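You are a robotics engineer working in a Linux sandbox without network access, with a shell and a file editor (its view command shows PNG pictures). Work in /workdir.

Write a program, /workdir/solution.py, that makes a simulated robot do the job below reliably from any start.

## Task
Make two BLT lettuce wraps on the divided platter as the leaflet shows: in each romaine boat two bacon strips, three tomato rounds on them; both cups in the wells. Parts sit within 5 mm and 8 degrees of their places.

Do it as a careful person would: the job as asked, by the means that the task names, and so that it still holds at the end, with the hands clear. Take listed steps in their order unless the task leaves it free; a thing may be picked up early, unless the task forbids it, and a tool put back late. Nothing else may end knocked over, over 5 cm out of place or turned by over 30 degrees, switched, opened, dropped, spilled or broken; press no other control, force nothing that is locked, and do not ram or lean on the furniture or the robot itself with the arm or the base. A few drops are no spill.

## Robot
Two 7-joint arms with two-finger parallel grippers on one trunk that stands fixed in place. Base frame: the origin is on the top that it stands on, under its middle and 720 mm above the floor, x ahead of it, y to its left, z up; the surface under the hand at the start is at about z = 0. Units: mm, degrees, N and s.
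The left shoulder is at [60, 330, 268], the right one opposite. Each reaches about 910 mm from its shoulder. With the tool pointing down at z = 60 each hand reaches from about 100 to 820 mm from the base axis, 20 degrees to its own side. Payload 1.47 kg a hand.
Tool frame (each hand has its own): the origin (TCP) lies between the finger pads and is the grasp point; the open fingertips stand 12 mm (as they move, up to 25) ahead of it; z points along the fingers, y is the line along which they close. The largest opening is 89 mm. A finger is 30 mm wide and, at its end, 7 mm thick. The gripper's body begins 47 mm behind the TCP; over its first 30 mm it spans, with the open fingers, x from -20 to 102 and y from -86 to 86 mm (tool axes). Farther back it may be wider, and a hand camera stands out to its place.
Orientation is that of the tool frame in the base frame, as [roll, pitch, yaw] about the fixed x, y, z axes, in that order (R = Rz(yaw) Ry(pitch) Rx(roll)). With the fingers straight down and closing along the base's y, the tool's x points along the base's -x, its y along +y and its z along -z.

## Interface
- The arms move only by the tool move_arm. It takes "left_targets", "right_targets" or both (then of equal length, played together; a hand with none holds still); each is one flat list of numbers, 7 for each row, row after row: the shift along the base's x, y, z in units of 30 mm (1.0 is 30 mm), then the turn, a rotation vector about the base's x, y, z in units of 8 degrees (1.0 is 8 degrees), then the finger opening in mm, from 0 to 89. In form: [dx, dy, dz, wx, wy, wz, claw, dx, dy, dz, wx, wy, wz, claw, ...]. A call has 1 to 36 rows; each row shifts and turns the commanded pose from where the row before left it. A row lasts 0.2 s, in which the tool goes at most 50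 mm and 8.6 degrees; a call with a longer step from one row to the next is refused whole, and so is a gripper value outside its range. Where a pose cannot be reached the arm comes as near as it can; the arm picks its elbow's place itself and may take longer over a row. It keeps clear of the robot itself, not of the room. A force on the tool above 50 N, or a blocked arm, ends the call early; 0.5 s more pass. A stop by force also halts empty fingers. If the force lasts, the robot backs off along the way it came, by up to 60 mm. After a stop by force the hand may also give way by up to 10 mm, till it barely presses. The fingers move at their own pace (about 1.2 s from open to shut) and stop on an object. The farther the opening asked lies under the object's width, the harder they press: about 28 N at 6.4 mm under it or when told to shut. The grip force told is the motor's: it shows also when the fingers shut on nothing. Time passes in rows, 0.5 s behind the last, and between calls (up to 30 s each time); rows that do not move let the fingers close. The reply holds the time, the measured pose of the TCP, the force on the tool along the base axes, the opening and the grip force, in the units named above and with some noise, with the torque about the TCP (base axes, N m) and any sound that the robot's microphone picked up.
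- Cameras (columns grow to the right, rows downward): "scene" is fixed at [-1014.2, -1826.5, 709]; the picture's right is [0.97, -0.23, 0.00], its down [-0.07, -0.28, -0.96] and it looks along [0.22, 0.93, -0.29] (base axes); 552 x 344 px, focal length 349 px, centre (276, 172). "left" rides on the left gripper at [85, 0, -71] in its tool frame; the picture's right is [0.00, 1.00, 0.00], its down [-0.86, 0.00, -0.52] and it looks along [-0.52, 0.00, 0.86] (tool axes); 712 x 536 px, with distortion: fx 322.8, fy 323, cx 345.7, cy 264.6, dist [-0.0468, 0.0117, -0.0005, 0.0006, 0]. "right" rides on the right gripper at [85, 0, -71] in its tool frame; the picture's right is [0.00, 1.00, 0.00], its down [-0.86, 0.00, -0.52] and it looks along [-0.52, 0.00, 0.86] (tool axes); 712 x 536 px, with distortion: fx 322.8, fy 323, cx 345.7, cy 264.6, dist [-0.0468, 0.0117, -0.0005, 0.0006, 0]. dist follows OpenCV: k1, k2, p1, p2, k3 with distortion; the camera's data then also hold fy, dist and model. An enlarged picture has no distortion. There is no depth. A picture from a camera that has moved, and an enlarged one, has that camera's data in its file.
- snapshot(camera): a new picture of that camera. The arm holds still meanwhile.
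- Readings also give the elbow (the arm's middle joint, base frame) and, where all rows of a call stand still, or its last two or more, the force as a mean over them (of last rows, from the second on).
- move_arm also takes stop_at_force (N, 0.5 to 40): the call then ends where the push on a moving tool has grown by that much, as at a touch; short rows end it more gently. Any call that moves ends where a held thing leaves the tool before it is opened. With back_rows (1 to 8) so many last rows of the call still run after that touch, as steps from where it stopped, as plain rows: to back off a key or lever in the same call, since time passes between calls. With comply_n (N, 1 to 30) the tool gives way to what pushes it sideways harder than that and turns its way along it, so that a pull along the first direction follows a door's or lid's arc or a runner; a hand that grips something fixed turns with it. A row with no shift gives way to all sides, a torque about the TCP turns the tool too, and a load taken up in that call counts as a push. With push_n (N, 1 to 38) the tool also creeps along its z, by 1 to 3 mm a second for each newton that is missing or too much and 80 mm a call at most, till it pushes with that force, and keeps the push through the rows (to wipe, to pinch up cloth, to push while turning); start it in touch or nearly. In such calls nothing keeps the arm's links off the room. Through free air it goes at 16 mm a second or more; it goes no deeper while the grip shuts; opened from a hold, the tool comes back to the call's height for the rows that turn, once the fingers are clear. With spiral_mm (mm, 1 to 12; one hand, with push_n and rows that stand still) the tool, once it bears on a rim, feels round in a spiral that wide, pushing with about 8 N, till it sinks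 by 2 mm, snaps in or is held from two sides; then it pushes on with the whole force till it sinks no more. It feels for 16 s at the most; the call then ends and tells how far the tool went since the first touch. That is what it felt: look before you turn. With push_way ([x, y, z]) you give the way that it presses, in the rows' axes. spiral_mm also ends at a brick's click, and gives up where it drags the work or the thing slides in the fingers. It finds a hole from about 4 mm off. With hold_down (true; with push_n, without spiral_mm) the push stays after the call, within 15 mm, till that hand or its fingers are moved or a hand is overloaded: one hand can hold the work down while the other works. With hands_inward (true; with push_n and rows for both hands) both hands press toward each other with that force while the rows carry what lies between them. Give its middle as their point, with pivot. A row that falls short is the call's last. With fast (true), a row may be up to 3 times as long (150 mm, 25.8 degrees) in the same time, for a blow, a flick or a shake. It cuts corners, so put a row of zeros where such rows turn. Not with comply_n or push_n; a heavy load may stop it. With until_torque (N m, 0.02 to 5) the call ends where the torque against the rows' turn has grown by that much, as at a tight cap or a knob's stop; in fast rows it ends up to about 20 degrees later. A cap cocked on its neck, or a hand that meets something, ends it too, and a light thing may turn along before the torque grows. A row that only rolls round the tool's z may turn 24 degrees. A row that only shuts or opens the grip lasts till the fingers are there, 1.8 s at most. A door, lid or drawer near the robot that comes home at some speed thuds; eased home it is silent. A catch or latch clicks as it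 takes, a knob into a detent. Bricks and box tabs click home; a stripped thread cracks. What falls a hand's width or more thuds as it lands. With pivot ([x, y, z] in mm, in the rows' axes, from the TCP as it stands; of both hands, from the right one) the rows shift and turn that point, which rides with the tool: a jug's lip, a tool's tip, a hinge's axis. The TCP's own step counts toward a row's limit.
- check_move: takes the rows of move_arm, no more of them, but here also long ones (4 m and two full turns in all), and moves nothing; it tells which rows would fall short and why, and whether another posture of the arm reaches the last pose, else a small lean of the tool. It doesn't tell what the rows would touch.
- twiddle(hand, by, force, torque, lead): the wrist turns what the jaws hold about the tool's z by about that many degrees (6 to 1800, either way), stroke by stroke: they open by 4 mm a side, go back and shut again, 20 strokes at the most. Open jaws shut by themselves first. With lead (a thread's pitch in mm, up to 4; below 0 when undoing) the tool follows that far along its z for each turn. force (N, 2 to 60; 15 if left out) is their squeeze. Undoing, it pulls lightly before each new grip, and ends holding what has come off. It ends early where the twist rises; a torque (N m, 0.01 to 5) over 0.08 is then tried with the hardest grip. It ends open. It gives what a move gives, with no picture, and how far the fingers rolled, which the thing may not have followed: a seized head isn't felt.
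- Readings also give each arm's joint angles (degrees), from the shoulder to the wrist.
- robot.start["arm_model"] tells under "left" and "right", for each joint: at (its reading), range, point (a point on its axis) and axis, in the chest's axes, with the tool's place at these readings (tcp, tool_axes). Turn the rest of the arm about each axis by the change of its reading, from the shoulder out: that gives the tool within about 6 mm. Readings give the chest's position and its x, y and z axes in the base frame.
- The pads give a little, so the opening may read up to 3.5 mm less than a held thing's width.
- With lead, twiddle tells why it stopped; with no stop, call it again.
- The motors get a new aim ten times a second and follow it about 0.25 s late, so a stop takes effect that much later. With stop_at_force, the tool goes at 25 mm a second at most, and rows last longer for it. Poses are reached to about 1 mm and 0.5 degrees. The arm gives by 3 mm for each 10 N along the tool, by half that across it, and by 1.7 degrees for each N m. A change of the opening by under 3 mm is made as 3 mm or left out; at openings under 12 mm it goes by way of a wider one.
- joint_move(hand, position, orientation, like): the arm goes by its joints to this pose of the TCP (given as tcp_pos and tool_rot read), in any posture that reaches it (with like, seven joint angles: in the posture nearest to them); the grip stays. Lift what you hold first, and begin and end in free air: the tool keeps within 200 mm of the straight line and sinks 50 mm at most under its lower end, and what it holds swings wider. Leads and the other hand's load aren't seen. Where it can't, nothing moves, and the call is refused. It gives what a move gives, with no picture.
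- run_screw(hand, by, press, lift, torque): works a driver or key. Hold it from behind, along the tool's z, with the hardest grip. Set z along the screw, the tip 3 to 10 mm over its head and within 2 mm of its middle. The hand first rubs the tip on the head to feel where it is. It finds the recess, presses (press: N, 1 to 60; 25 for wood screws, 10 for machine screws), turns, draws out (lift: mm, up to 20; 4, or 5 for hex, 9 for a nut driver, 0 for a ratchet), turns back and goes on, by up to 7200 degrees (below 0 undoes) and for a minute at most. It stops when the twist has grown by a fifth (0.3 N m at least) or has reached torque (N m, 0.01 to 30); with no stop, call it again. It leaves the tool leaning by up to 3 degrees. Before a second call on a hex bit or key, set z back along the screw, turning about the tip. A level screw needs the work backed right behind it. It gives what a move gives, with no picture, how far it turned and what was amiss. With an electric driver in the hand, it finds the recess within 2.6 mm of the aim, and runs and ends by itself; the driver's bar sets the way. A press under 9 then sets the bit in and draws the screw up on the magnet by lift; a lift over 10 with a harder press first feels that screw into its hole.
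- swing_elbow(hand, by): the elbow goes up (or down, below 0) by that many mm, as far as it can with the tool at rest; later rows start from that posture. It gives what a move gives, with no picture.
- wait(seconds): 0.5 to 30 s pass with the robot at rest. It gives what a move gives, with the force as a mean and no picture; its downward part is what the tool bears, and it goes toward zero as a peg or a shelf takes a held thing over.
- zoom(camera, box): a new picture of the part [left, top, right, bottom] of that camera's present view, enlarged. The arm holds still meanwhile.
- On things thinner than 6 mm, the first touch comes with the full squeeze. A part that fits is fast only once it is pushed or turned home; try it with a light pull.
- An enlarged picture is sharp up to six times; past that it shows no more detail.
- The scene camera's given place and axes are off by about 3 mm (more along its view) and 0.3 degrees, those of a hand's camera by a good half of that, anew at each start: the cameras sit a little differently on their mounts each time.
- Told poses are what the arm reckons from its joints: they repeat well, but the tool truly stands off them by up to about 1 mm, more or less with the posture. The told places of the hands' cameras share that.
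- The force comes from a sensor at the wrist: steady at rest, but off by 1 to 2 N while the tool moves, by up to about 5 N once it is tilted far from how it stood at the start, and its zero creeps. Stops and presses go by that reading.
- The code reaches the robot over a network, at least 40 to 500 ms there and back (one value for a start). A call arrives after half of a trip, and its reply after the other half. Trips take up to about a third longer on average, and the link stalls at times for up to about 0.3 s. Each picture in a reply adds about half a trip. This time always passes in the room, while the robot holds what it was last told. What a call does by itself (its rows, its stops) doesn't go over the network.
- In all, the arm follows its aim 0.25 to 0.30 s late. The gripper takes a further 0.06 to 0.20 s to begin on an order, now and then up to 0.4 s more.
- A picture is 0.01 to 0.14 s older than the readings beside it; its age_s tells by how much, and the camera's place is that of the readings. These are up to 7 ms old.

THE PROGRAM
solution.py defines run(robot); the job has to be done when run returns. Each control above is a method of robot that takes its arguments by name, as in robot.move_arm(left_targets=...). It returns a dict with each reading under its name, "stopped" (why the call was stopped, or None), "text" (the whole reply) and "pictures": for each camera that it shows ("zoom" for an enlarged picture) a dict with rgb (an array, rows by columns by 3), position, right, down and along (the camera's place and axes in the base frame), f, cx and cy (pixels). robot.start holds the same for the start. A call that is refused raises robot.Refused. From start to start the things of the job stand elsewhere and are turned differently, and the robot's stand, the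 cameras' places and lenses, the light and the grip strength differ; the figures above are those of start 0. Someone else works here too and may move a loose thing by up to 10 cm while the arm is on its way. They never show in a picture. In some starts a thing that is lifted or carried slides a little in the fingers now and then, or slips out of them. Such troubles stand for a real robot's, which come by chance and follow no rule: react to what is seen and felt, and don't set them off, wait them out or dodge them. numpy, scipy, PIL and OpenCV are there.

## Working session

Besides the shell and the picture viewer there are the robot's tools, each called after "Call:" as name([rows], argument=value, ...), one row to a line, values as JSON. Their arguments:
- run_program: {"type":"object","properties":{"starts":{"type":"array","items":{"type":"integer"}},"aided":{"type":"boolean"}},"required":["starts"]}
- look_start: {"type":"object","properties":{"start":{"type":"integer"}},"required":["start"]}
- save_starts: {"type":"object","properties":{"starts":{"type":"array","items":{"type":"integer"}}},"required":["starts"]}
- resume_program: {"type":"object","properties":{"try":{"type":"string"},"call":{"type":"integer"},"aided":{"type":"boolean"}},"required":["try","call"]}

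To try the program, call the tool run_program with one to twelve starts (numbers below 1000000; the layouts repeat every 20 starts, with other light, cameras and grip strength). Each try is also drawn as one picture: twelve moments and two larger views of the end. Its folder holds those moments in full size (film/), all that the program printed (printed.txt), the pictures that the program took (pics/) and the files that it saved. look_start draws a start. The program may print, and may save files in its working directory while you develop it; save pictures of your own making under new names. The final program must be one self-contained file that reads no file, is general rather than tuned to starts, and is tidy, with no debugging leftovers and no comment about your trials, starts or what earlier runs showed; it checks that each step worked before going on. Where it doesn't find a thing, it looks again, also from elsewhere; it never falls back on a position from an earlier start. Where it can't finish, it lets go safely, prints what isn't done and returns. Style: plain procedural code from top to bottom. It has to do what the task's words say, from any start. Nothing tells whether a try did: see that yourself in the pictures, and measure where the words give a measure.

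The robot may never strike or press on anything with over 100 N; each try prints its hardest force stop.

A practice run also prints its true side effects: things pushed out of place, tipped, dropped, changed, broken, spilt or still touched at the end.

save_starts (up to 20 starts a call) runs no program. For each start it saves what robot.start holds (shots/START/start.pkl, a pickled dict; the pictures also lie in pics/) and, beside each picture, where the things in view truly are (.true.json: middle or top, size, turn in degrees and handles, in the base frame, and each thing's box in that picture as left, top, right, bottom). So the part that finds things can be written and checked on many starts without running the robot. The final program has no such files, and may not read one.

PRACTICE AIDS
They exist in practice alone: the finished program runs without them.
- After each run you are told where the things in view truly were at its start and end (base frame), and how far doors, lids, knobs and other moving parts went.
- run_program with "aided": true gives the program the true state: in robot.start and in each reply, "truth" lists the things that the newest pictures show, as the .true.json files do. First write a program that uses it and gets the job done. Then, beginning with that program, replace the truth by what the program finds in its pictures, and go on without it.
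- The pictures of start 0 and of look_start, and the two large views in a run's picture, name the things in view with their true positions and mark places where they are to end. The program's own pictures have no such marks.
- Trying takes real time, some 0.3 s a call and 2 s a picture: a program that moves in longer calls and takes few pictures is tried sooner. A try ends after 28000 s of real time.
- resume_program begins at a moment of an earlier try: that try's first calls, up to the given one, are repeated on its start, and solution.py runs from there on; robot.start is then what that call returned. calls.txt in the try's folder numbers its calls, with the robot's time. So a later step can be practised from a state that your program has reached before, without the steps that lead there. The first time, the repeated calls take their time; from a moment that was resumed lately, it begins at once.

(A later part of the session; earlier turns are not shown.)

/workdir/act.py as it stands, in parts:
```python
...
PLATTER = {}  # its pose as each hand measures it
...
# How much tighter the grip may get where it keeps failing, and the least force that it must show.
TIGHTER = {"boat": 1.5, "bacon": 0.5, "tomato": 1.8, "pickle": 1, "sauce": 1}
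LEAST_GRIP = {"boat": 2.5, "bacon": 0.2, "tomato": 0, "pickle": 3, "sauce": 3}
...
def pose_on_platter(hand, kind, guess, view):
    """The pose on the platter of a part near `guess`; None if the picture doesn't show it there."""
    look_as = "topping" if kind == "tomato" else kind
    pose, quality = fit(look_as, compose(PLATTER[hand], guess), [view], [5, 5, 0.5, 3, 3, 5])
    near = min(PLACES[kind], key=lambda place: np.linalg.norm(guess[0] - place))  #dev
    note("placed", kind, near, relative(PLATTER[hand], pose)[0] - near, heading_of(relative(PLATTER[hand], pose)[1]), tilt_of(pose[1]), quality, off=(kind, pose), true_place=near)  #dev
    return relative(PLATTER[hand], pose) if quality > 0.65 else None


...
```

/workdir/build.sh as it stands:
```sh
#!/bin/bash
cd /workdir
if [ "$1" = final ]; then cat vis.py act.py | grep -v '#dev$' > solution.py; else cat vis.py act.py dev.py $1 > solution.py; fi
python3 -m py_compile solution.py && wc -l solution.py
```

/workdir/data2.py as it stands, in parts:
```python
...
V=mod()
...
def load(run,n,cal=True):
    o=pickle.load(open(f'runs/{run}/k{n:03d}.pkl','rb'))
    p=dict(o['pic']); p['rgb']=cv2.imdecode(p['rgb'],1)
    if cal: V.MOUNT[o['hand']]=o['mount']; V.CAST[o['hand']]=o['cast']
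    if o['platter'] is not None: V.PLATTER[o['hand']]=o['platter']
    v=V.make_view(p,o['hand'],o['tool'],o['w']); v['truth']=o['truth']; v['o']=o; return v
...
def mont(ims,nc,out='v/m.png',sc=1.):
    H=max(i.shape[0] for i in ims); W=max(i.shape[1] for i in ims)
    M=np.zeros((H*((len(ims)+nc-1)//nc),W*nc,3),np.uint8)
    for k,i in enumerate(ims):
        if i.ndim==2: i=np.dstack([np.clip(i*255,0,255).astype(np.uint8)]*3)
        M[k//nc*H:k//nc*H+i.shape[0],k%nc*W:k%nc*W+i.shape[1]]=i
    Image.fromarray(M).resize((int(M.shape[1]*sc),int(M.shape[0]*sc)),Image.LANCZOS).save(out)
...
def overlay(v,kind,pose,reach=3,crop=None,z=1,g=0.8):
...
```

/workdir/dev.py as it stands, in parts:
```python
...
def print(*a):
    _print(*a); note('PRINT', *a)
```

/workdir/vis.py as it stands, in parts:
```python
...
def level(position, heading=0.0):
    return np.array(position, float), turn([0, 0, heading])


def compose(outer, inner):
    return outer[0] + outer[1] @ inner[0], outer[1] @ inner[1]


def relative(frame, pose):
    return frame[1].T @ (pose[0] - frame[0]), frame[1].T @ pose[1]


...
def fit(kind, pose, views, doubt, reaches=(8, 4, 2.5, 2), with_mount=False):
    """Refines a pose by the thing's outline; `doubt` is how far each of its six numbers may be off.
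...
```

```bash
cd /workdir && for s in 61 78; do echo == $s; grep -v -E "seen|follow" runs/024_start$s/log.txt | cut -c1-170; done
```

```text
== 61
  10.7 #1 platter [285.9 -49.5 7.6] h-0 t0 0.97
  22.0 #4 calibrated right [285.2 -49.6 7.0] h0 t0 0.99 [0.9 0.2 2.2 -0.0 -0.1 -0.1]
  28.9 #5 posture right True [-4 -38 -2 147 -1 71 -5]
  35.8 #6 measured tomato [162.8 -364.9 9.8] h-1 t19 1.00 | err [-0.2 0.1 -1.2] t21
  45.5 #6 DRAG [48.8 -16.3 -0.0 0.0 0.0 0.0] 15.40 -0.20 [0.4 0.5 1.2] [-81 32 73 153 147 -48 -136]
  53.2 #6 dragged 15.19 [-0.7 0.3 2.5]
  57.0 #7 measured tomato [206.2 -379.2 11.2] h-0 t0 1.00 | err [0.2 0.8 -0.8] t0
  61.0 #7 posture right False [-113 32 120 126 151 -74 -142]
  69.2 #8 PICK tomato [206.3 -379.5 12.0] h1 t3 180
  71.5 #8 posture right True [-17 -38 9 146 6 72 -12]
  79.0 #9 measured tomato [206.2 -379.4 11.9] h0 t2 1.00 | err [0.2 0.6 -0.1] t0
  82.2 #10 measured tomato [206.2 -379.4 11.6] h-0 t0 1.00 | err [0.2 0.6 -0.4] t0
  87.3 #10 ground 8.3 True
  91.2 #10 grip tomato 38.50 38.90 1.40
  91.2 #11 held tomato [0.8 -0.6 20.4] [1.2 0.1] 1.00 1.40 | err [0.6 0.2 0.0] t0
  91.2 #11 spot [270.0 -282.5] 137.99
  95.5 #12 held tomato [0.6 -0.8 20.8] [1.4 0.5] 0.89 0.70 | err [-0.0 1.2 -0.7] t0
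 108.0 #12 posture right False [-68 -28 59 126 -155 -71 128]
 129.6 #16 calibrated left [286.0 -49.5 7.0] h0 t0 0.98 [1.3 -1.1 4.3 -0.0 -0.1 -0.0]
 132.6 #17 PICK pickle [157.5 203.5 21.9] h0 t22 180
 134.1 #17 posture left True [60 -46 -36 144 -25 78 39]
 142.4 #18 measured pickle [159.1 203.7 23.7] h0 t22 1.00 | err [1.1 0.7 0.7] t23
 144.5 #19 measured pickle [159.4 203.8 23.9] h1 t23 1.00 | err [1.4 0.8 0.9] t23
 153.4 #19 grip pickle 53.00 55.60 17.60
 153.4 #20 held pickle [6.3 -0.6 22.4] [35.4 0.7] 0.98 17.60 | err [1.8 0.4 0.9] t22
 153.4 #20 spot [214.0 162.5] 70.87
 157.8 #21 held pickle [6.3 -0.9 22.1] [35.6 0.8] 1.00 17.20 | err [2.7 0.8 1.0] t8
 169.6 #21 posture left False [127 -28 -59 125 156 -71 -94]
 175.7 #22 PICK pickle [210.4 162.3 22.1] h-0 t1 230
 179.7 #23 measured pickle [211.9 163.1 25.1] h-0 t0 1.00 | err [0.9 1.1 0.1] t0
 182.3 #24 measured pickle [211.9 163.2 25.0] h0 t0 0.97 | err [0.9 1.2 0.0] t0
 189.5 #24 grip pickle 53.00 54.30 26.50
 189.5 #25 held pickle [-0.5 -0.3 24.2] [-0.5 -0.2] 0.98 26.50 | err [1.5 1.3 0.1] t0
 194.9 #26 held pickle [-0.6 -1.1 23.6] [-0.7 -0.4] 0.96 27.00 | err [2.4 0.7 1.2] t0
 197.8 #27 held pickle [-0.5 -1.2 23.8] [-0.6 -0.2] 0.98 27.10 | err [1.6 0.5 1.1] t0
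 201.4 #27 down True [0.5 0.4 1.2] [0.2 1.1 0.7] [16 22 37 127 -22 37 70]
 206.7 #28 placed pickle (52, 0, 15.5) [-0.5 0.1 0.0] 0.10 1.44 1.00 | err [1.5 0.7 -0.4] t0 TRUE [-1.0 0.0 0.5] y138
 209.8 #29 PICK sauce [198.4 298.6 23.1] h-0 t1 180
 211.6 #29 posture left True [11 -36 2 145 1 71 12]
 220.9 #30 measured sauce [199.3 298.7 24.9] h-0 t0 1.00 | err [1.3 0.7 -0.1] t0
 223.4 #31 measured sauce [199.3 298.7 25.1] h0 t0 1.00 | err [1.3 0.7 0.1] t0
 231.3 #31 grip sauce 53.00 55.60 16.90
 231.3 #32 held sauce [-0.3 -0.9 24.5] [0.0 -0.4] 0.96 16.90 | err [1.5 0.6 0.2] t0
 231.3 #32 spot [276.0 299.6] 77.56
 235.4 #33 held sauce [-0.3 -1.3 24.5] [0.1 -0.5] 1.00 17.00 | err [1.8 1.0 0.6] t0
 247.8 #33 posture left False [88 -27 -59 126 155 -71 -135]
 253.5 #34 PICK sauce [275.6 300.0 23.1] h-0 t3 180
 256.8 #35 measured sauce [276.5 300.0 26.4] h-1 t1 1.00 | err [1.5 1.0 1.4] t0
 259.4 #36 measured sauce [275.9 300.1 25.6] h-2 t0 1.00 | err [0.9 1.1 0.6] t0
 266.9 #36 grip sauce 53.00 55.60 17.10
 266.9 #37 held sauce [-0.2 -0.7 23.9] [-0.7 -1.0] 1.00 17.10 | err [1.1 0.5 0.6] t0
 272.8 #38 held sauce [-0.2 -1.1 23.9] [-0.2 -1.0] 1.00 17.50 | err [1.5 1.0 0.3] t1
 275.7 #39 held sauce [-0.2 -0.8 24.2] [-0.4 -0.7] 1.00 17.40 | err [1.2 0.4 0.3] t0
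 279.6 #39 down True [0.3 0.0 0.8] [0.1 1.1 0.6] [21 13 43 139 -18 32 78]
 284.9 #40 placed sauce (-52, 0, 15.5) [-0.2 0.3 0.0] 0.01 0.86 0.71 | err [0.8 0.8 -0.5] t0 TRUE [0.0 0.0 0.5] y-85
 286.6 #41 placed pickle (52, 0, 15.5) [-0.7 -0.2 0.0] 0.12 1.48 1.00 | err [1.3 0.4 -0.4] t0 TRUE [-1.0 0.0 0.5] y138
 286.6 #41 placed sauce (-52, 0, 15.5) [0.2 0.1 0.0] 0.01 0.33 0.93 | err [1.1 0.5 -0.5] t0 TRUE [0.0 0.0 0.5] y-85
 286.6 #41 END cpu 7
== 78
  11.5 #0 posture right False [-92 35 142 138 -22 72 62]
  17.4 #1 platter [286.6 -48.1 4.3] h-0 t0 1.00
  27.5 #4 calibrated right [285.0 -49.5 7.0] h-0 t0 0.99 [1.0 -0.1 -2.0 -0.1 0.0 -0.0]
  33.7 #5 posture right True [-0 -38 -4 147 -3 71 -3]
  40.4 #6 measured tomato [163.0 -376.8 9.3] h-0 t17 1.00 | err [-0.0 0.2 -0.7] t17
  48.4 #6 DRAG [42.8 -19.2 -0.0 0.0 0.0 0.0] 16.49 0.30 [0.0 -0.1 0.8] [-86 31 72 153 148 -48 -138]
  55.5 #6 dragged 15.19 [-0.8 0.3 2.3]
  58.9 #7 measured tomato [199.1 -391.7 11.7] h0 t0 1.00 | err [0.1 0.3 -0.3] t0
  62.1 #7 posture right False [-119 32 120 126 151 -74 -142]
  69.4 #8 PICK tomato [199.5 -390.9 12.1] h-0 t4 180
  71.4 #8 posture right True [-5 -38 -1 147 -0 71 -5]
  78.4 #9 measured tomato [197.9 -391.5 9.4] h0 t1 1.00 | err [-1.1 0.5 -2.6] t0
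  81.2 #10 measured tomato [199.1 -391.7 11.3] h0 t1 1.00 | err [0.1 0.3 -0.7] t0
  85.4 #10 ground 8.4 True
  88.8 #10 grip tomato 38.50 38.70 0.80
  88.8 #11 held tomato [0.3 -0.5 20.2] [-0.5 -1.1] 1.00 0.80 | err [0.8 0.6 0.2] t0
  88.8 #11 spot [262.0 -407.0] 71.33
  92.4 #12 held tomato [0.2 -0.4 20.8] [-0.7 -1.2] 1.00 1.00 | err [0.9 0.6 -0.1] t1
 103.8 #12 posture right False [-101 -28 59 126 -155 -72 123]
 123.6 #16 calibrated left [285.3 -50.3 7.0] h-0 t0 1.00 [-1.0 0.5 0.2 -0.0 -0.2 -0.1]
 126.2 #17 PICK pickle [177.5 184.6 22.2] h0 t0 170
 127.6 #17 posture left True [66 -50 -39 144 -30 80 43]
 135.4 #18 measured pickle [179.9 185.6 26.0] h0 t1 0.96 | err [0.9 0.6 1.0] t0
 137.4 #19 measured pickle [180.0 185.5 26.2] h0 t1 0.92 | err [1.0 0.5 1.2] t0
 144.1 #19 grip pickle 53.00 55.20 16.90
 144.1 #20 held pickle [-0.6 -0.3 23.6] [0.1 -0.4] 0.98 16.90 | err [1.2 0.1 1.2] t0
 144.1 #20 spot [276.0 331.9] 178.51
 148.4 #21 held pickle [-0.4 -0.1 23.9] [-0.1 -0.5] 0.93 17.30 | err [0.8 0.7 1.5] t0
 159.3 #21 posture left False [74 -24 -57 125 159 -70 -112]
 164.4 #22 PICK pickle [274.0 330.8 22.1] h0 t1 230
 168.0 #23 measured pickle [275.2 329.9 25.4] h0 t1 0.96 | err [1.2 -0.1 0.4] t0
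 170.2 #24 measured pickle [275.0 329.9 25.2] h0 t1 0.89 | err [1.0 -0.1 0.2] t0
 177.1 #24 grip pickle 53.00 55.50 17.00
 177.1 #25 held pickle [0.3 0.2 23.5] [0.4 -0.0] 1.00 17.00 | err [0.4 0.1 0.3] t0
 182.5 #26 held pickle [0.5 -0.0 23.2] [0.3 -0.0] 0.98 17.10 | err [0.5 -1.0 0.8] t0
 184.7 #27 held pickle [0.7 -0.3 22.9] [0.3 -0.3] 0.98 17.30 | err [0.3 -0.0 1.0] t0
 188.1 #27 down True [0.1 -0.4 1.2] [0.1 -0.2 0.2] [13 23 41 127 -25 38 72]
 193.1 #28 placed pickle (52, 0, 15.5) [-0.3 -0.4 0.0] 0.06 0.29 0.99 | err [-0.1 -0.7 -0.5] t0 TRUE [0.0 0.0 0.5] y-92
 195.6 #29 PICK sauce [167.7 304.4 23.2] h-0 t1 180
 197.1 #29 posture left True [8 -36 5 145 3 71 11]
 204.7 #30 measured sauce [170.4 303.8 27.1] h0 t1 1.00 | err [2.4 -0.2 2.1] t0
 207.5 #31 measured sauce [170.6 303.9 27.3] h-4 t0 0.99 | err [2.6 -0.1 2.3] t0
 214.9 #31 grip sauce 53.00 55.20 17.50
 214.9 #32 held sauce [-2.7 0.4 24.4] [-17.7 -3.4] 1.00 17.50 | err [2.7 0.7 2.2] t0
 214.9 #32 spot [276.0 337.6] 113.33
 218.6 #33 held sauce [-2.8 0.4 24.7] [-17.7 -3.4] 1.00 17.10 | err [2.1 0.6 3.1] t0
 228.8 #33 posture left False [79 -29 -59 126 154 -72 -133]
 238.3 #34 PICK sauce [273.8 336.7 23.2] h0 t2 190
 241.2 #35 measured sauce [274.1 336.5 25.3] h0 t1 1.00 | err [1.1 -0.5 0.3] t0
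 243.3 #36 measured sauce [274.3 336.7 25.7] h1 t1 1.00 | err [1.3 -0.3 0.7] t0
 250.0 #36 grip sauce 53.00 55.50 17.50
 250.0 #37 held sauce [-0.1 -0.2 24.3] [1.2 0.4] 0.98 17.50 | err [1.3 -0.1 0.8] t0
 255.4 #38 held sauce [-0.2 -0.4 23.8] [-2.5 0.5] 0.92 17.00 | err [0.2 -0.1 1.6] t1
 257.6 #39 held sauce [-0.0 -0.1 24.5] [1.4 0.5] 0.96 17.00 | err [-0.1 0.1 0.8] t0
 260.7 #39 down True [0.1 -0.6 1.1] [-0.1 0.0 0.5] [15 15 49 139 -21 33 80]
 265.4 #40 placed sauce (-52, 0, 15.5) [-0.0 -0.8 0.0] 0.08 0.60 0.71 | err [0.2 -0.9 -0.5] t0 TRUE [0.0 0.0 0.5] y178
 268.1 #40 posture left False [18 -32 32 138 17 70 39]
 272.1 #41 placed pickle (52, 0, 15.5) [-0.3 -0.6 0.0] 0.09 0.22 1.00 | err [-0.0 -1.0 -0.5] t0 TRUE [0.0 0.0 0.5] y-92
 272.1 #41 placed sauce (-52, 0, 15.5) [-0.3 -0.6 0.0] 0.12 0.70 0.74 | err [-0.1 -0.8 -0.5] t0 TRUE [0.0 0.0 0.5] y178
 272.1 #41 END cpu 8
```

```bash
cd /workdir && cat > t.py <<'E'
from data2 import *
ims=[]
for run,n in (('024_start61',40),('024_start78',40),('024_start78',41),('024_start61',41)):
    v=load(run,n)
    g=V.compose(V.PLATTER['left'],V.level([-52,0,15.5]))
    pose,q=V.fit('sauce',g,[v],[5,5,.5,3,3,5]); print(q)
    ims.append(overlay(v,'sauce',pose,2,crop=200,z=4))
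mont(ims,4)
E
python3 t.py
```

```text
0.7083333333333334
0.7083333333333334
0.7361111111111112
0.9305555555555556
```

View /workdir/v/m.png

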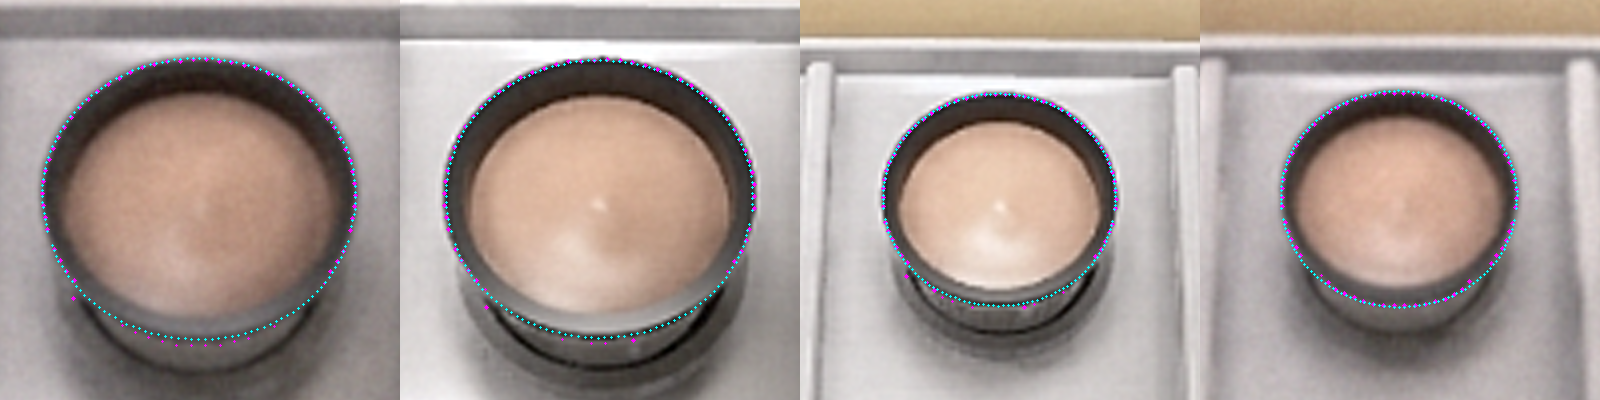

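```bash
cd /workdir && python3 - <<'E'
s=open('act.py').read()
a='''    return relative(PLATTER[hand], pose) if quality > 0.65 else None
'''
b='''    least = 0.5 if kind == "sauce" else 0.65  # the near part of that cup's rim is lost against its dark wall
    return relative(PLATTER[hand], pose) if quality > least else None
'''
assert a in s
s=s.replace(a,b)
s=s.replace('TIGHTER = {"boat": 1.5,','TIGHTER = {"boat": 1,')
open('act.py','w').write(s)
E
./build.sh; free -m; df -h /workdir | tail -1
```

```text
1144 solution.py
               total        used        free      shared  buff/cache   available
Mem:            3984         367        3431          13         416        3617
Swap:              0           0           0
/dev/vda        252G  4.1G   78G   5% /
```

Call:
run_program(starts=[104,102,111,114,115,100,117,105], aided=true)

```text
start 104: the program ran to its end; ended at 734 s after 516 calls; force stops 0; side effects: none; picture: runs/025_start104/film.png
truly, at the start (base frame, mm): romaine boat middle [355.0, 377.0, 21.0], turned -87.0 degrees; crisp bacon strip middle [376.0, -287.0, 18.0], turned 1.0 degrees; crisp bacon strip middle [438.0, -286.0, 18.0], turned 1.0 degrees; roma tomato round middle [272.0, -251.0, 12.0], turned 30.0 degrees; roma tomato round middle [324.0, -361.0, 12.0], turned 151.0 degrees; roma tomato round middle [212.0, -424.0, 10.0], turned -89.0 degrees; romaine boat middle [418.0, 266.0, 21.0], turned 88.0 degrees; crisp bacon strip middle [378.0, -427.0, 18.0], turned 1.0 degrees; crisp bacon strip middle [440.0, -426.0, 18.0], turned 1.0 degrees; roma tomato round middle [319.0, -466.0, 12.0], turned -89.0 degrees; roma tomato round middle [210.0, -265.0, 10.0], turned -89.0 degrees; roma tomato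 round middle [203.0, -353.0, 9.0], turned 26.0 degrees; pickle cup middle [245.0, 207.0, 25.0], turned -74.0 degrees; green prep board middle [329.0, 282.0, 4.0], turned -87.0 degrees; divided platter middle [335.0, -50.0, 7.0], turned -90.0 degrees; lettuce wrap leaflet middle [599.0, -48.0, 133.0], turned -86.0 degrees
truly, at the end (base frame, mm): romaine boat middle [336.0, 44.0, 19.0], turned -91.0 degrees; crisp bacon strip middle [339.0, 30.0, 11.0], turned 90.0 degrees; crisp bacon strip middle [337.0, -162.0, 11.0], turned 89.0 degrees; roma tomato round middle [296.0, 45.0, 17.0], turned 101.0 degrees; roma tomato round middle [381.0, 45.0, 17.0], turned 151.0 degrees; roma tomato round middle [380.0, -147.0, 17.0], turned -130.0 degrees; romaine boat middle [333.0, -147.0, 19.0], turned -91.0 degrees; crisp bacon strip middle [338.0, 59.0, 11.0], turned 90.0 degrees; crisp bacon strip middle [338.0, -132.0, 11.0], turned 90.0 degrees; roma tomato round middle [341.0, 45.0, 17.0], turned -148.0 degrees; roma tomato round middle [340.0, -146.0, 17.0], turned -98.0 degrees; roma tomato round middle [295.0, -145.0, 17.0], turned 27.0 degrees; special sauce cup middle [283.0, -51.0, 23.0], turned -102.0 degrees; pickle cup middle [387.0, -50.0, 23.0], turned -83.0 degrees; divided platter middle [335.0, -50.0, 7.0], turned -90.0 degrees; lettuce wrap leaflet middle [599.0, -48.0, 133.0], turned -86.0 degrees

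start 102: the program ran to its end; ended at 739 s after 554 calls; force stops 0; side effects: none; picture: runs/025_start102/film.png
truly, at the start (base frame, mm): romaine boat middle [410.0, 376.0, 21.0], turned -70.0 degrees; crisp bacon strip middle [387.0, -290.0, 18.0], turned 1.0 degrees; crisp bacon strip middle [449.0, -290.0, 18.0], turned 1.0 degrees; roma tomato round middle [326.0, -306.0, 12.0], turned -72.0 degrees; roma tomato round middle [317.0, -367.0, 12.0], turned 83.0 degrees; romaine boat middle [382.0, 237.0, 21.0], turned -90.0 degrees; crisp bacon strip middle [388.0, -430.0, 18.0], turned 1.0 degrees; crisp bacon strip middle [450.0, -429.0, 18.0], turned 1.0 degrees; roma tomato round middle [329.0, -469.0, 12.0], turned -89.0 degrees; roma tomato round middle [223.0, -269.0, 11.0], turned -155.0 degrees; roma tomato round middle [215.0, -332.0, 9.0], turned -89.0 degrees; pickle cup middle [248.0, 173.0, 25.0], turned -90.0 degrees; lettuce wrap leaflet middle [609.0, -69.0, 133.0], turned -92.0 degrees; green prep board middle [350.0, 265.0, 4.0], turned -90.0 degrees; divided platter middle [335.0, -50.0, 7.0], turned -90.0 degrees; bacon rack board middle [356.0, -361.0, 8.0], turned -89.0 degrees
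truly, at the end (base frame, mm): romaine boat middle [336.0, 44.0, 19.0], turned -91.0 degrees; crisp bacon strip middle [339.0, 59.0, 11.0], turned -91.0 degrees; crisp bacon strip middle [339.0, -132.0, 11.0], turned 89.0 degrees; roma tomato round middle [337.0, -145.0, 17.0], turned -13.0 degrees; roma tomato round middle [296.0, 45.0, 17.0], turned 37.0 degrees; roma tomato round middle [381.0, 45.0, 17.0], turned 82.0 degrees; romaine boat middle [335.0, -147.0, 19.0], turned -91.0 degrees; crisp bacon strip middle [339.0, 30.0, 11.0], turned 89.0 degrees; crisp bacon strip middle [338.0, -162.0, 11.0], turned 89.0 degrees; roma tomato round middle [338.0, 45.0, 17.0], turned -149.0 degrees; roma tomato round middle [382.0, -147.0, 17.0], turned -162.0 degrees; roma tomato round middle [296.0, -146.0, 17.0], turned -89.0 degrees; special sauce cup middle [283.0, -50.0, 23.0], turned -108.0 degrees; pickle cup middle [387.0, -50.0, 23.0], turned -140.0 degrees; divided platter middle [335.0, -50.0, 7.0], turned -90.0 degrees; lettuce wrap leaflet middle [609.0, -69.0, 133.0], turned -92.0 degrees
tomato: stopped in row 10 (right hand): the arm was blocked (arm near the robot's body)
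tomato: the tomato isn't between the fingers

start 111: the program ran to its end; ended at 885 s after 529 calls; force stops 0; side effects: none; picture: runs/025_start111/film.png
truly, at the start (base frame, mm): romaine boat middle [320.0, 414.0, 20.0], turned -96.0 degrees; crisp bacon strip middle [377.0, -295.0, 18.0], turned 0.0 degrees; crisp bacon strip middle [439.0, -295.0, 18.0], turned 0.0 degrees; roma tomato round middle [307.0, -239.0, 12.0], turned 76.0 degrees; roma tomato round middle [288.0, -302.0, 12.0], turned -95.0 degrees; roma tomato round middle [288.0, -405.0, 12.0], turned -92.0 degrees; romaine boat middle [352.0, 235.0, 21.0], turned -88.0 degrees; crisp bacon strip middle [377.0, -435.0, 18.0], turned 0.0 degrees; crisp bacon strip middle [439.0, -435.0, 18.0], turned 0.0 degrees; roma tomato round middle [317.0, -473.0, 12.0], turned -90.0 degrees; roma tomato round middle [214.0, -299.0, 11.0], turned -16.0 degrees; roma tomato round middle [206.0, -411.0, 9.0], turned -1.0 degrees; divided platter middle [335.0, -50.0, 7.0], turned -90.0 degrees; lettuce wrap leaflet middle [606.0, 42.0, 133.0], turned -87.0 degrees; bacon rack board middle [345.0, -365.0, 8.0], turned -90.0 degrees; green prep board middle [319.0, 262.0, 4.0], turned -88.0 degrees
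truly, at the end (base frame, mm): romaine boat middle [334.0, 45.0, 19.0], turned -93.0 degrees; crisp bacon strip middle [339.0, 59.0, 11.0], turned -91.0 degrees; crisp bacon strip middle [338.0, -132.0, 11.0], turned 90.0 degrees; roma tomato round middle [381.0, -146.0, 17.0], turned 66.0 degrees; roma tomato round middle [337.0, 46.0, 17.0], turned -85.0 degrees; roma tomato round middle [379.0, 45.0, 17.0], turned -92.0 degrees; romaine boat middle [334.0, -147.0, 19.0], turned -90.0 degrees; crisp bacon strip middle [337.0, 30.0, 11.0], turned -91.0 degrees; crisp bacon strip middle [338.0, -163.0, 11.0], turned -91.0 degrees; roma tomato round middle [295.0, 47.0, 17.0], turned -149.0 degrees; roma tomato round middle [295.0, -147.0, 17.0], turned 16.0 degrees; roma tomato round middle [338.0, -146.0, 17.0], turned 9.0 degrees; special sauce cup middle [283.0, -49.0, 23.0], turned -111.0 degrees; pickle cup middle [387.0, -50.0, 23.0], turned -148.0 degrees; divided platter middle [335.0, -50.0, 7.0], turned -90.0 degrees; lettuce wrap leaflet middle [606.0, 42.0, 133.0], turned -87.0 degrees
tomato: the tomato isn't between the fingers
tomato: the tomato isn't where it was seen

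start 114: the program ran to its end; ended at 1063 s after 641 calls; force stops 0; side effects: none; picture: runs/025_start114/film.png
truly, at the start (base frame, mm): romaine boat middle [382.0, 409.0, 21.0], turned -90.0 degrees; crisp bacon strip middle [378.0, -270.0, 18.0], turned 1.0 degrees; crisp bacon strip middle [440.0, -268.0, 18.0], turned 1.0 degrees; roma tomato round middle [237.0, -295.0, 12.0], turned 76.0 degrees; roma tomato round middle [319.0, -305.0, 12.0], turned -89.0 degrees; roma tomato round middle [322.0, -229.0, 12.0], turned 59.0 degrees; romaine boat middle [382.0, 287.0, 21.0], turned -90.0 degrees; crisp bacon strip middle [382.0, -410.0, 18.0], turned 1.0 degrees; crisp bacon strip middle [444.0, -408.0, 18.0], turned 1.0 degrees; roma tomato round middle [313.0, -391.0, 12.0], turned -137.0 degrees; roma tomato round middle [215.0, -414.0, 10.0], turned -149.0 degrees; roma tomato round middle [209.0, -219.0, 10.0], turned -92.0 degrees; special sauce cup middle [207.0, 306.0, 23.0], turned -103.0 degrees; pickle cup middle [208.0, 209.0, 23.0], turned -148.0 degrees; green prep board middle [350.0, 315.0, 4.0], turned -90.0 degrees; divided platter middle [335.0, 0.0, 7.0], turned -90.0 degrees
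truly, at the end (base frame, mm): romaine boat middle [334.0, 96.0, 19.0], turned -91.0 degrees; roma tomato round middle [337.0, -97.0, 17.0], turned 43.0 degrees; romaine boat middle [334.0, -96.0, 19.0], turned -91.0 degrees; crisp bacon strip middle [337.0, -112.0, 11.0], turned 90.0 degrees; roma tomato round middle [295.0, -96.0, 17.0], turned 176.0 degrees; special sauce cup middle [207.0, 306.0, 23.0], turned -103.0 degrees; pickle cup middle [386.0, 0.0, 23.0], turned 154.0 degrees; green prep board middle [350.0, 315.0, 4.0], turned -90.0 degrees; bacon rack board middle [348.0, -340.0, 8.0], turned -89.0 degrees; folded t-shirt middle [310.0, -742.0, 31.0], turned -89.0 degrees; folded t-shirt middle [313.0, -738.0, 10.0], turned -91.0 degrees; divided platter middle [335.0, 0.0, 7.0], turned -90.0 degrees
sauce: the sauce isn't where it was seen
sauce: the sauce isn't where it was seen
sauce: the sauce isn't where it was seen
sauce: the sauce isn't where it was seen
sauce: the sauce isn't where it was seen
sauce: the sauce isn't where it was seen
sauce: the sauce isn't where it was seen
sauce: the sauce isn't where it was seen
sauce: the sauce isn't where it was seen
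giving up: too many setbacks with the sauce
not done: 1 of 1 places for sauce

start 115: the program ran to its end; ended at 1046 s after 545 calls; force stops 0; side effects: none; picture: runs/025_start115/film.png
truly, at the start (base frame, mm): romaine boat middle [382.0, 459.0, 21.0], turned -90.0 degrees; crisp bacon strip middle [373.0, -195.0, 18.0], turned -2.0 degrees; crisp bacon strip middle [435.0, -197.0, 18.0], turned -2.0 degrees; roma tomato round middle [238.0, -361.0, 12.0], turned 150.0 degrees; roma tomato round middle [230.0, -133.0, 12.0], turned -4.0 degrees; roma tomato round middle [309.0, -299.0, 12.0], turned -92.0 degrees; romaine boat middle [382.0, 337.0, 21.0], turned -90.0 degrees; crisp bacon strip middle [368.0, -335.0, 18.0], turned -2.0 degrees; crisp bacon strip middle [430.0, -337.0, 18.0], turned -2.0 degrees; roma tomato round middle [307.0, -371.0, 12.0], turned -92.0 degrees; roma tomato round middle [246.0, -188.0, 12.0], turned -92.0 degrees; roma tomato round middle [203.0, -281.0, 10.0], turned 136.0 degrees; special sauce cup middle [248.0, 398.0, 25.0], turned -90.0 degrees; pickle cup middle [221.0, 263.0, 25.0], turned -31.0 degrees; lettuce wrap leaflet middle [605.0, 50.0, 133.0], turned -90.0 degrees; green prep board middle [350.0, 365.0, 4.0], turned -90.0 degrees
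truly, at the end (base frame, mm): romaine boat middle [335.0, 146.0, 19.0], turned -91.0 degrees; crisp bacon strip middle [338.0, 161.0, 11.0], turned -91.0 degrees; crisp bacon strip middle [338.0, 131.0, 11.0], turned -90.0 degrees; roma tomato round middle [336.0, -47.0, 17.0], turned 101.0 degrees; roma tomato round middle [379.0, -45.0, 17.0], turned 76.0 degrees; roma tomato round middle [379.0, 146.0, 17.0], turned -164.0 degrees; romaine boat middle [333.0, -46.0, 19.0], turned -90.0 degrees; crisp bacon strip middle [337.0, -31.0, 11.0], turned -90.0 degrees; crisp bacon strip middle [337.0, -61.0, 11.0], turned -91.0 degrees; roma tomato round middle [337.0, 146.0, 17.0], turned -152.0 degrees; roma tomato round middle [294.0, 147.0, 17.0], turned -53.0 degrees; roma tomato round middle [295.0, -46.0, 17.0], turned 113.0 degrees; special sauce cup middle [283.0, 50.0, 23.0], turned -118.0 degrees; pickle cup middle [387.0, 50.0, 23.0], turned -93.0 degrees; divided platter middle [335.0, 50.0, 7.0], turned -90.0 degrees; lettuce wrap leaflet middle [605.0, 50.0, 133.0], turned -90.0 degrees
tomato: the tomato isn't between the fingers

start 100: the program ran to its end; ended at 760 s after 521 calls; force stops 0; side effects: none; picture: runs/025_start100/film.png
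truly, at the start (base frame, mm): romaine boat middle [350.0, 370.0, 20.0], turned -1.0 degrees; crisp bacon strip middle [320.0, -347.0, 18.0], turned -1.0 degrees; crisp bacon strip middle [382.0, -348.0, 18.0], turned -1.0 degrees; roma tomato round middle [196.0, -389.0, 12.0], turned 50.0 degrees; roma tomato round middle [260.0, -380.0, 12.0], turned -91.0 degrees; roma tomato round middle [258.0, -452.0, 12.0], turned -91.0 degrees; romaine boat middle [326.0, 189.0, 21.0], turned -91.0 degrees; crisp bacon strip middle [317.0, -487.0, 18.0], turned -1.0 degrees; crisp bacon strip middle [379.0, -488.0, 18.0], turned -1.0 degrees; roma tomato round middle [177.0, -463.0, 12.0], turned -76.0 degrees; roma tomato round middle [192.0, -301.0, 12.0], turned 27.0 degrees; roma tomato round middle [165.0, -527.0, 12.0], turned 79.0 degrees; pickle cup middle [255.0, 99.0, 25.0], turned 89.0 degrees; lettuce wrap leaflet middle [562.0, -72.0, 133.0], turned -91.0 degrees; green prep board middle [294.0, 218.0, 4.0], turned -91.0 degrees; divided platter middle [285.0, -100.0, 7.0], turned -90.0 degrees
truly, at the end (base frame, mm): romaine boat middle [286.0, -5.0, 19.0], turned -91.0 degrees; crisp bacon strip middle [289.0, 10.0, 11.0], turned -90.0 degrees; crisp bacon strip middle [288.0, -20.0, 11.0], turned -90.0 degrees; roma tomato round middle [287.0, -195.0, 17.0], turned 50.0 degrees; roma tomato round middle [245.0, -3.0, 17.0], turned -91.0 degrees; roma tomato round middle [331.0, -3.0, 17.0], turned -91.0 degrees; romaine boat middle [284.0, -196.0, 19.0], turned -91.0 degrees; crisp bacon strip middle [288.0, -181.0, 11.0], turned -91.0 degrees; crisp bacon strip middle [287.0, -212.0, 11.0], turned -90.0 degrees; roma tomato round middle [330.0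, -195.0, 17.0], turned -101.0 degrees; roma tomato round middle [245.0, -196.0, 17.0], turned -6.0 degrees; roma tomato round middle [289.0, -3.0, 17.0], turned 11.0 degrees; special sauce cup middle [233.0, -100.0, 23.0], turned -112.0 degrees; pickle cup middle [338.0, -100.0, 23.0], turned 19.0 degrees; divided platter middle [285.0, -100.0, 7.0], turned -90.0 degrees; bacon rack board middle [287.0, -416.0, 8.0], turned -91.0 degrees

start 117: the program ran to its end; ended at 1225 s after 734 calls; force stops 0; side effects: none; picture: runs/025_start117/film.png
truly, at the start (base frame, mm): romaine boat middle [395.0, 360.0, 20.0], turned 121.0 degrees; crisp bacon strip middle [327.0, -345.0, 18.0], turned 0.0 degrees; crisp bacon strip middle [389.0, -345.0, 18.0], turned 0.0 degrees; roma tomato round middle [269.0, -415.0, 12.0], turned -27.0 degrees; romaine boat middle [332.0, 180.0, 21.0], turned -89.0 degrees; crisp bacon strip middle [327.0, -485.0, 18.0], turned 0.0 degrees; crisp bacon strip middle [389.0, -485.0, 18.0], turned 0.0 degrees; special sauce cup middle [179.0, 192.0, 25.0], turned -117.0 degrees; pickle cup middle [199.0, 114.0, 25.0], turned -89.0 degrees; lettuce wrap leaflet middle [560.0, -148.0, 133.0], turned -91.0 degrees; bacon rack board middle [295.0, -415.0, 8.0], turned -90.0 degrees; green prep board middle [300.0, 208.0, 4.0], turned -89.0 degrees; divided platter middle [285.0, -100.0, 7.0], turned -90.0 degrees
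truly, at the end (base frame, mm): romaine boat middle [285.0, -5.0, 19.0], turned -91.0 degrees; crisp bacon strip middle [288.0, 10.0, 11.0], turned -90.0 degrees; crisp bacon strip middle [289.0, -185.0, 11.0], turned -92.0 degrees; roma tomato round middle [330.0, -198.0, 17.0], turned 12.0 degrees; roma tomato round middle [245.0, -3.0, 17.0], turned -129.0 degrees; roma tomato round middle [330.0, -5.0, 17.0], turned -28.0 degrees; romaine boat middle [285.0, -198.0, 19.0], turned -91.0 degrees; crisp bacon strip middle [287.0, -19.0, 11.0], turned 89.0 degrees; crisp bacon strip middle [287.0, -213.0, 11.0], turned -92.0 degrees; roma tomato round middle [288.0, -3.0, 17.0], turned -60.0 degrees; roma tomato round middle [245.0, -195.0, 17.0], turned -106.0 degrees; roma tomato round middle [288.0, -197.0, 17.0], turned 109.0 degrees; special sauce cup middle [233.0, -101.0, 23.0], turned -133.0 degrees; pickle cup middle [336.0, -100.0, 23.0], turned -139.0 degrees; divided platter middle [285.0, -100.0, 7.0], turned -90.0 degrees; bacon rack board middle [295.0, -415.0, 8.0], turned -90.0 degrees
boat: the boat isn't where it was seen
boat: the boat doesn't sit in its place
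tomato: the arm fell short
tomato: the arm fell short
tomato: the arm fell short
tomato: a finger met the tomato or its neighbour
tomato: the tomato isn't between the fingers
sauce: the fingers have no proper hold on the sauce

start 105: the program ran to its end; ended at 741 s after 538 calls; force stops 0; side effects: none; picture: runs/025_start105/film.png
truly, at the start (base frame, mm): romaine boat middle [411.0, 424.0, 20.0], turned 178.0 degrees; crisp bacon strip middle [377.0, -295.0, 18.0], turned 0.0 degrees; crisp bacon strip middle [439.0, -295.0, 18.0], turned 0.0 degrees; roma tomato round middle [317.0, -257.0, 12.0], turned -90.0 degrees; roma tomato round middle [317.0, -329.0, 12.0], turned -90.0 degrees; roma tomato round middle [318.0, -471.0, 12.0], turned -163.0 degrees; romaine boat middle [382.0, 237.0, 21.0], turned -90.0 degrees; crisp bacon strip middle [377.0, -435.0, 18.0], turned 0.0 degrees; crisp bacon strip middle [439.0, -435.0, 18.0], turned 0.0 degrees; roma tomato round middle [251.0, -435.0, 12.0], turned 76.0 degrees; roma tomato round middle [227.0, -238.0, 12.0], turned -107.0 degrees; roma tomato round middle [256.0, -305.0, 12.0], turned -148.0 degrees; special sauce cup middle [248.0, 298.0, 25.0], turned -90.0 degrees; pickle cup middle [208.0, 178.0, 23.0], turned -156.0 degrees; divided platter middle [335.0, -50.0, 7.0], turned -90.0 degrees; lettuce wrap leaflet middle [604.0, -86.0, 133.0], turned -91.0 degrees
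truly, at the end (base frame, mm): romaine boat middle [335.0, 46.0, 19.0], turned -90.0 degrees; crisp bacon strip middle [338.0, 60.0, 11.0], turned -89.0 degrees; crisp bacon strip middle [338.0, -131.0, 11.0], turned 90.0 degrees; roma tomato round middle [378.0, 46.0, 17.0], turned -20.0 degrees; roma tomato round middle [296.0, -147.0, 17.0], turned -120.0 degrees; roma tomato round middle [336.0, 46.0, 17.0], turned 137.0 degrees; romaine boat middle [334.0, -146.0, 19.0], turned -91.0 degrees; crisp bacon strip middle [337.0, 31.0, 11.0], turned 90.0 degrees; crisp bacon strip middle [337.0, -161.0, 11.0], turned 90.0 degrees; roma tomato round middle [294.0, 46.0, 17.0], turned 66.0 degrees; roma tomato round middle [339.0, -146.0, 17.0], turned -122.0 degrees; roma tomato round middle [380.0, -146.0, 17.0], turned -141.0 degrees; special sauce cup middle [283.0, -51.0, 23.0], turned -117.0 degrees; pickle cup middle [387.0, -50.0, 23.0], turned 171.0 degrees; divided platter middle [335.0, -50.0, 7.0], turned -90.0 degrees; lettuce wrap leaflet middle [604.0, -86.0, 133.0], turned -91.0 degrees
boat: the boat doesn't sit in its place
```

```bash
cd /workdir; cat > ctx.sh <<'E'
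#!/bin/bash
# ctx.sh run [before] [after]
grep -v -E "follow|seen .* 0\.[0-4][0-9] |seen .*True" runs/$1/log.txt | grep -E -B${2:-6} -A${3:-1} "PRINT|DRAG|slip" | sed -E 's/ +/ /g' | cut -c1-150
E
chmod +x ctx.sh; grep -n "sauce" runs/025_start114/log.txt | head -30 | cut -c1-150; echo; ./ctx.sh 025_start102; echo ==111; ./ctx.sh 025_start111; echo ==115; ./ctx.sh 025_start115
```

```text
314: 768.9 #123   seen sauce [387.7 102.2 23.0] h-0 t5 0.36 False
315: 768.9 #123   seen sauce [296.7 96.3 23.5] h0 t12 0.36 False
316: 768.9 #123   seen sauce [343.2 -78.1 23.0] h-0 t6 0.39 False
317: 768.9 #123   seen sauce [213.1 307.6 23.2] h-0 t6 0.46 False
318: 768.9 #123   seen sauce [345.5 41.2 23.1] h-0 t2 0.15 False
319: 768.9 #123   seen sauce [584.5 86.5 22.9] h-0 t1 0.15 False
320: 768.9 #123   seen sauce [269.5 61.0 23.1] h0 t9 0.26 False
321: 768.9 #123   seen sauce [532.9 -2.6 23.1] h-0 t5 0.20 False
322: 768.9 #123   seen sauce [417.1 58.1 23.1] h0 t5 0.29 False
323: 771.9 #124   seen sauce [387.4 93.4 22.9] h0 t8 0.25 False
324: 771.9 #124   seen sauce [386.6 -86.3 22.9] h0 t3 0.31 False
325: 771.9 #124   seen sauce [293.1 -89.1 23.4] h0 t8 0.35 False
326: 771.9 #124   seen sauce [293.1 94.9 23.3] h0 t8 0.31 False
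327: 771.9 #124   seen sauce [212.8 303.4 23.1] h1 t10 0.44 False
328: 771.9 #124   seen sauce [339.2 45.6 23.1] h0 t6 0.18 False
329: 771.9 #124   seen sauce [574.8 -41.9 23.1] h0 t4 0.14 False
330: 771.9 #124   seen sauce [583.8 104.9 23.0] h0 t1 0.09 False
331: 771.9 #124   seen sauce [286.4 -184.7 23.1] h0 t3 0.12 False
332: 771.9 #124   seen sauce [531.5 -8.6 23.0] h-0 t1 0.10 False
333: 771.9 #124   seen sauce [414.6 -131.8 23.2] h0 t7 0.26 False
334: 771.9 #124   seen sauce [350.9 -179.9 22.9] h0 t3 0.19 False
335: 771.9 #124   seen sauce [541.6 -102.4 22.8] h0 t5 0.26 False
336: 771.9 #124   seen sauce [577.0 3.7 23.0] h-0 t2 0.22 False
337: 775.6 #125   seen sauce [386.3 110.0 22.9] h-0 t4 0.43 False
338: 775.6 #125   seen sauce [212.0 309.5 23.1] h-0 t8 0.60 False
339: 775.6 #125   seen sauce [266.3 56.2 23.4] h0 t5 0.18 False
340: 775.6 #125   seen sauce [345.1 47.0 22.9] h0 t2 0.13 False
341: 775.6 #125   seen sauce [340.9 108.5 23.0] h-0 t3 0.24 False
342: 775.6 #125   seen sauce [415.9 66.0 23.1] h0 t4 0.31 False
343: 775.6 #125   seen sauce [278.9 120.6 23.3] h-0 t2 0.29 False

 419.5 #83 held tomato [0.0 -0.0 22.9] [-4.5 1.1] 0.91 0.30 | err [-1.3 0.4 -2.8] t0
 422.4 #83 down False [-0.3 -0.4 0.3] [0.3 0.1 0.3] [22 3 8 150 -1 27 30]
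 427.1 #84 placed tomato (44, -96, 10) [2.7 -0.2 -0.0] -0.00 1.40 1.00 | err [0.5 0.2 0.1] t0 TRUE [3.0 -1.0 0.0] y-162
 429.4 #85 seen tomato [176.0 -304.4 12.1] h0 t3 1.00 False
 430.8 #85 posture right True [13 -28 -16 139 -8 68 2]
 437.6 #86 measured tomato [168.0 -302.6 2.5] h-0 t0 1.00 | err [-1.0 -0.6 -1.5] t0
 444.4 #86 DRAG [47.4 10.5 0.0 0.0 0.0 0.0] 7.79 -0.20 [-0.3 0.1 0.6] [-47 34 72 153 145 -48 -133]
 451.7 #86 dragged 7.10 [-0.3 -0.4 1.2]
--
 458.6 #87 posture right False [-80 33 119 126 150 -74 -140]
 465.4 #88 seen tomato [212.9 -296.3 12.0] h0 t6 0.79 False
 465.4 #88 PICK tomato [212.9 -296.3 12.0] h0 t6 170
 466.7 #88 posture right True [12 -28 -15 139 -7 68 1]
 474.4 #89 measured tomato [206.9 -294.5 5.1] h0 t10 0.90 | err [-0.1 -0.5 1.1] t0
 477.4 #90 measured tomato [205.4 -294.0 2.8] h-0 t10 0.88 | err [-1.6 0.0 -1.2] t0
 480.8 #90 PRINT tomato: stopped in row 10 (right hand): the arm was blocked (arm near the robot's body)
 485.0 #90 posture right False [-100 19 127 124 164 -68 -135]
--
 502.4 #94 measured tomato [326.2 -306.8 10.5] h4 t1 1.00 | err [0.2 -0.8 -1.5] t0
 506.8 #94 ground 8.0 True
 511.1 #94 grip tomato 38.50 38.60 0.40
 511.1 #95 held tomato [1.4 0.5 20.3] [-0.1 -0.0] 0.98 0.40 | err [0.8 0.4 -0.2] t0
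 515.3 #96 held tomato [1.4 0.5 20.3] [-0.1 -0.0] 0.00 0.10 | err [-43.3 -69.3 35.0] t0
 516.8 #97 held tomato [1.4 0.5 20.3] [-0.1 -0.0] 0.00 0.00 | err [-43.2 -69.6 69.6] t0
 518.2 #97 PRINT tomato: the tomato isn't between the fingers
 520.8 #98 seen tomato [326.8 -307.9 12.1] h1 t1 1.00 False
==111
 462.8 #75 measured tomato [306.5 -238.9 10.7] h1 t3 1.00 | err [-0.5 0.1 -1.3] t0
 468.6 #75 ground 8.4 True
 472.9 #75 grip tomato 38.50 38.70 0.00
 472.9 #76 held tomato [0.9 0.4 20.2] [-0.0 -0.7] 0.93 0.00 | err [0.2 -1.1 0.1] t0
 478.9 #77 held tomato [0.9 0.4 19.4] [-0.3 -0.8] 0.11 0.00 | err [73.5 21.8 41.2] t0
 481.2 #78 held tomato [1.1 0.4 22.1] [1.3 0.1] 0.02 0.10 | err [72.6 22.0 73.7] t0
 483.4 #78 PRINT tomato: the tomato isn't between the fingers
 486.4 #79 seen tomato [306.4 -240.1 12.1] h0 t2 1.00 False
--
 619.1 #98 placed tomato (3, -96, 10) [-0.1 -0.4 -0.0] 0.01 1.04 1.00 | err [0.0 -1.1 0.0] t0 TRUE [0.0 0.0 0.0] y9
 622.1 #99 seen tomato [214.8 -299.9 12.1] h1 t19 1.00 False
 622.1 #99 PICK tomato [214.8 -299.9 12.1] h1 t19 180
 624.2 #99 posture right True [-9 -27 4 139 2 68 -7]
 633.0 #100 measured tomato [214.0 -299.4 10.7] h5 t20 1.00 | err [1.0 -0.4 -0.3] t21
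 636.2 #101 measured tomato [213.9 -299.4 10.6] h5 t20 0.00 | err [47.9 -85.4 6.6] t0
 636.2 #101 PRINT tomato: the tomato isn't where it was seen
 641.6 #101 posture right False [-94 24 123 125 159 -70 -142]
==115
 387.2 #54 measured tomato [309.5 -299.0 11.7] h0 t3 1.00 | err [0.5 -0.0 -0.3] t0
 394.0 #54 ground 8.6 True
 399.3 #54 grip tomato 38.50 38.90 0.10
 399.3 #55 held tomato [0.3 0.5 20.0] [0.4 0.2] 0.96 0.10 | err [0.9 -0.3 0.3] t0
 407.1 #56 held tomato [0.3 0.5 20.0] [0.4 0.2] 0.00 0.00 | err [150.2 208.0 39.4] t0
 409.9 #57 held tomato [0.3 0.5 20.0] [0.4 0.2] 0.00 0.00 | err [150.0 208.2 75.1] t0
 412.7 #57 PRINT tomato: the tomato isn't between the fingers
 416.2 #58 seen tomato [245.5 -188.2 12.2] h0 t1 1.00 False
```

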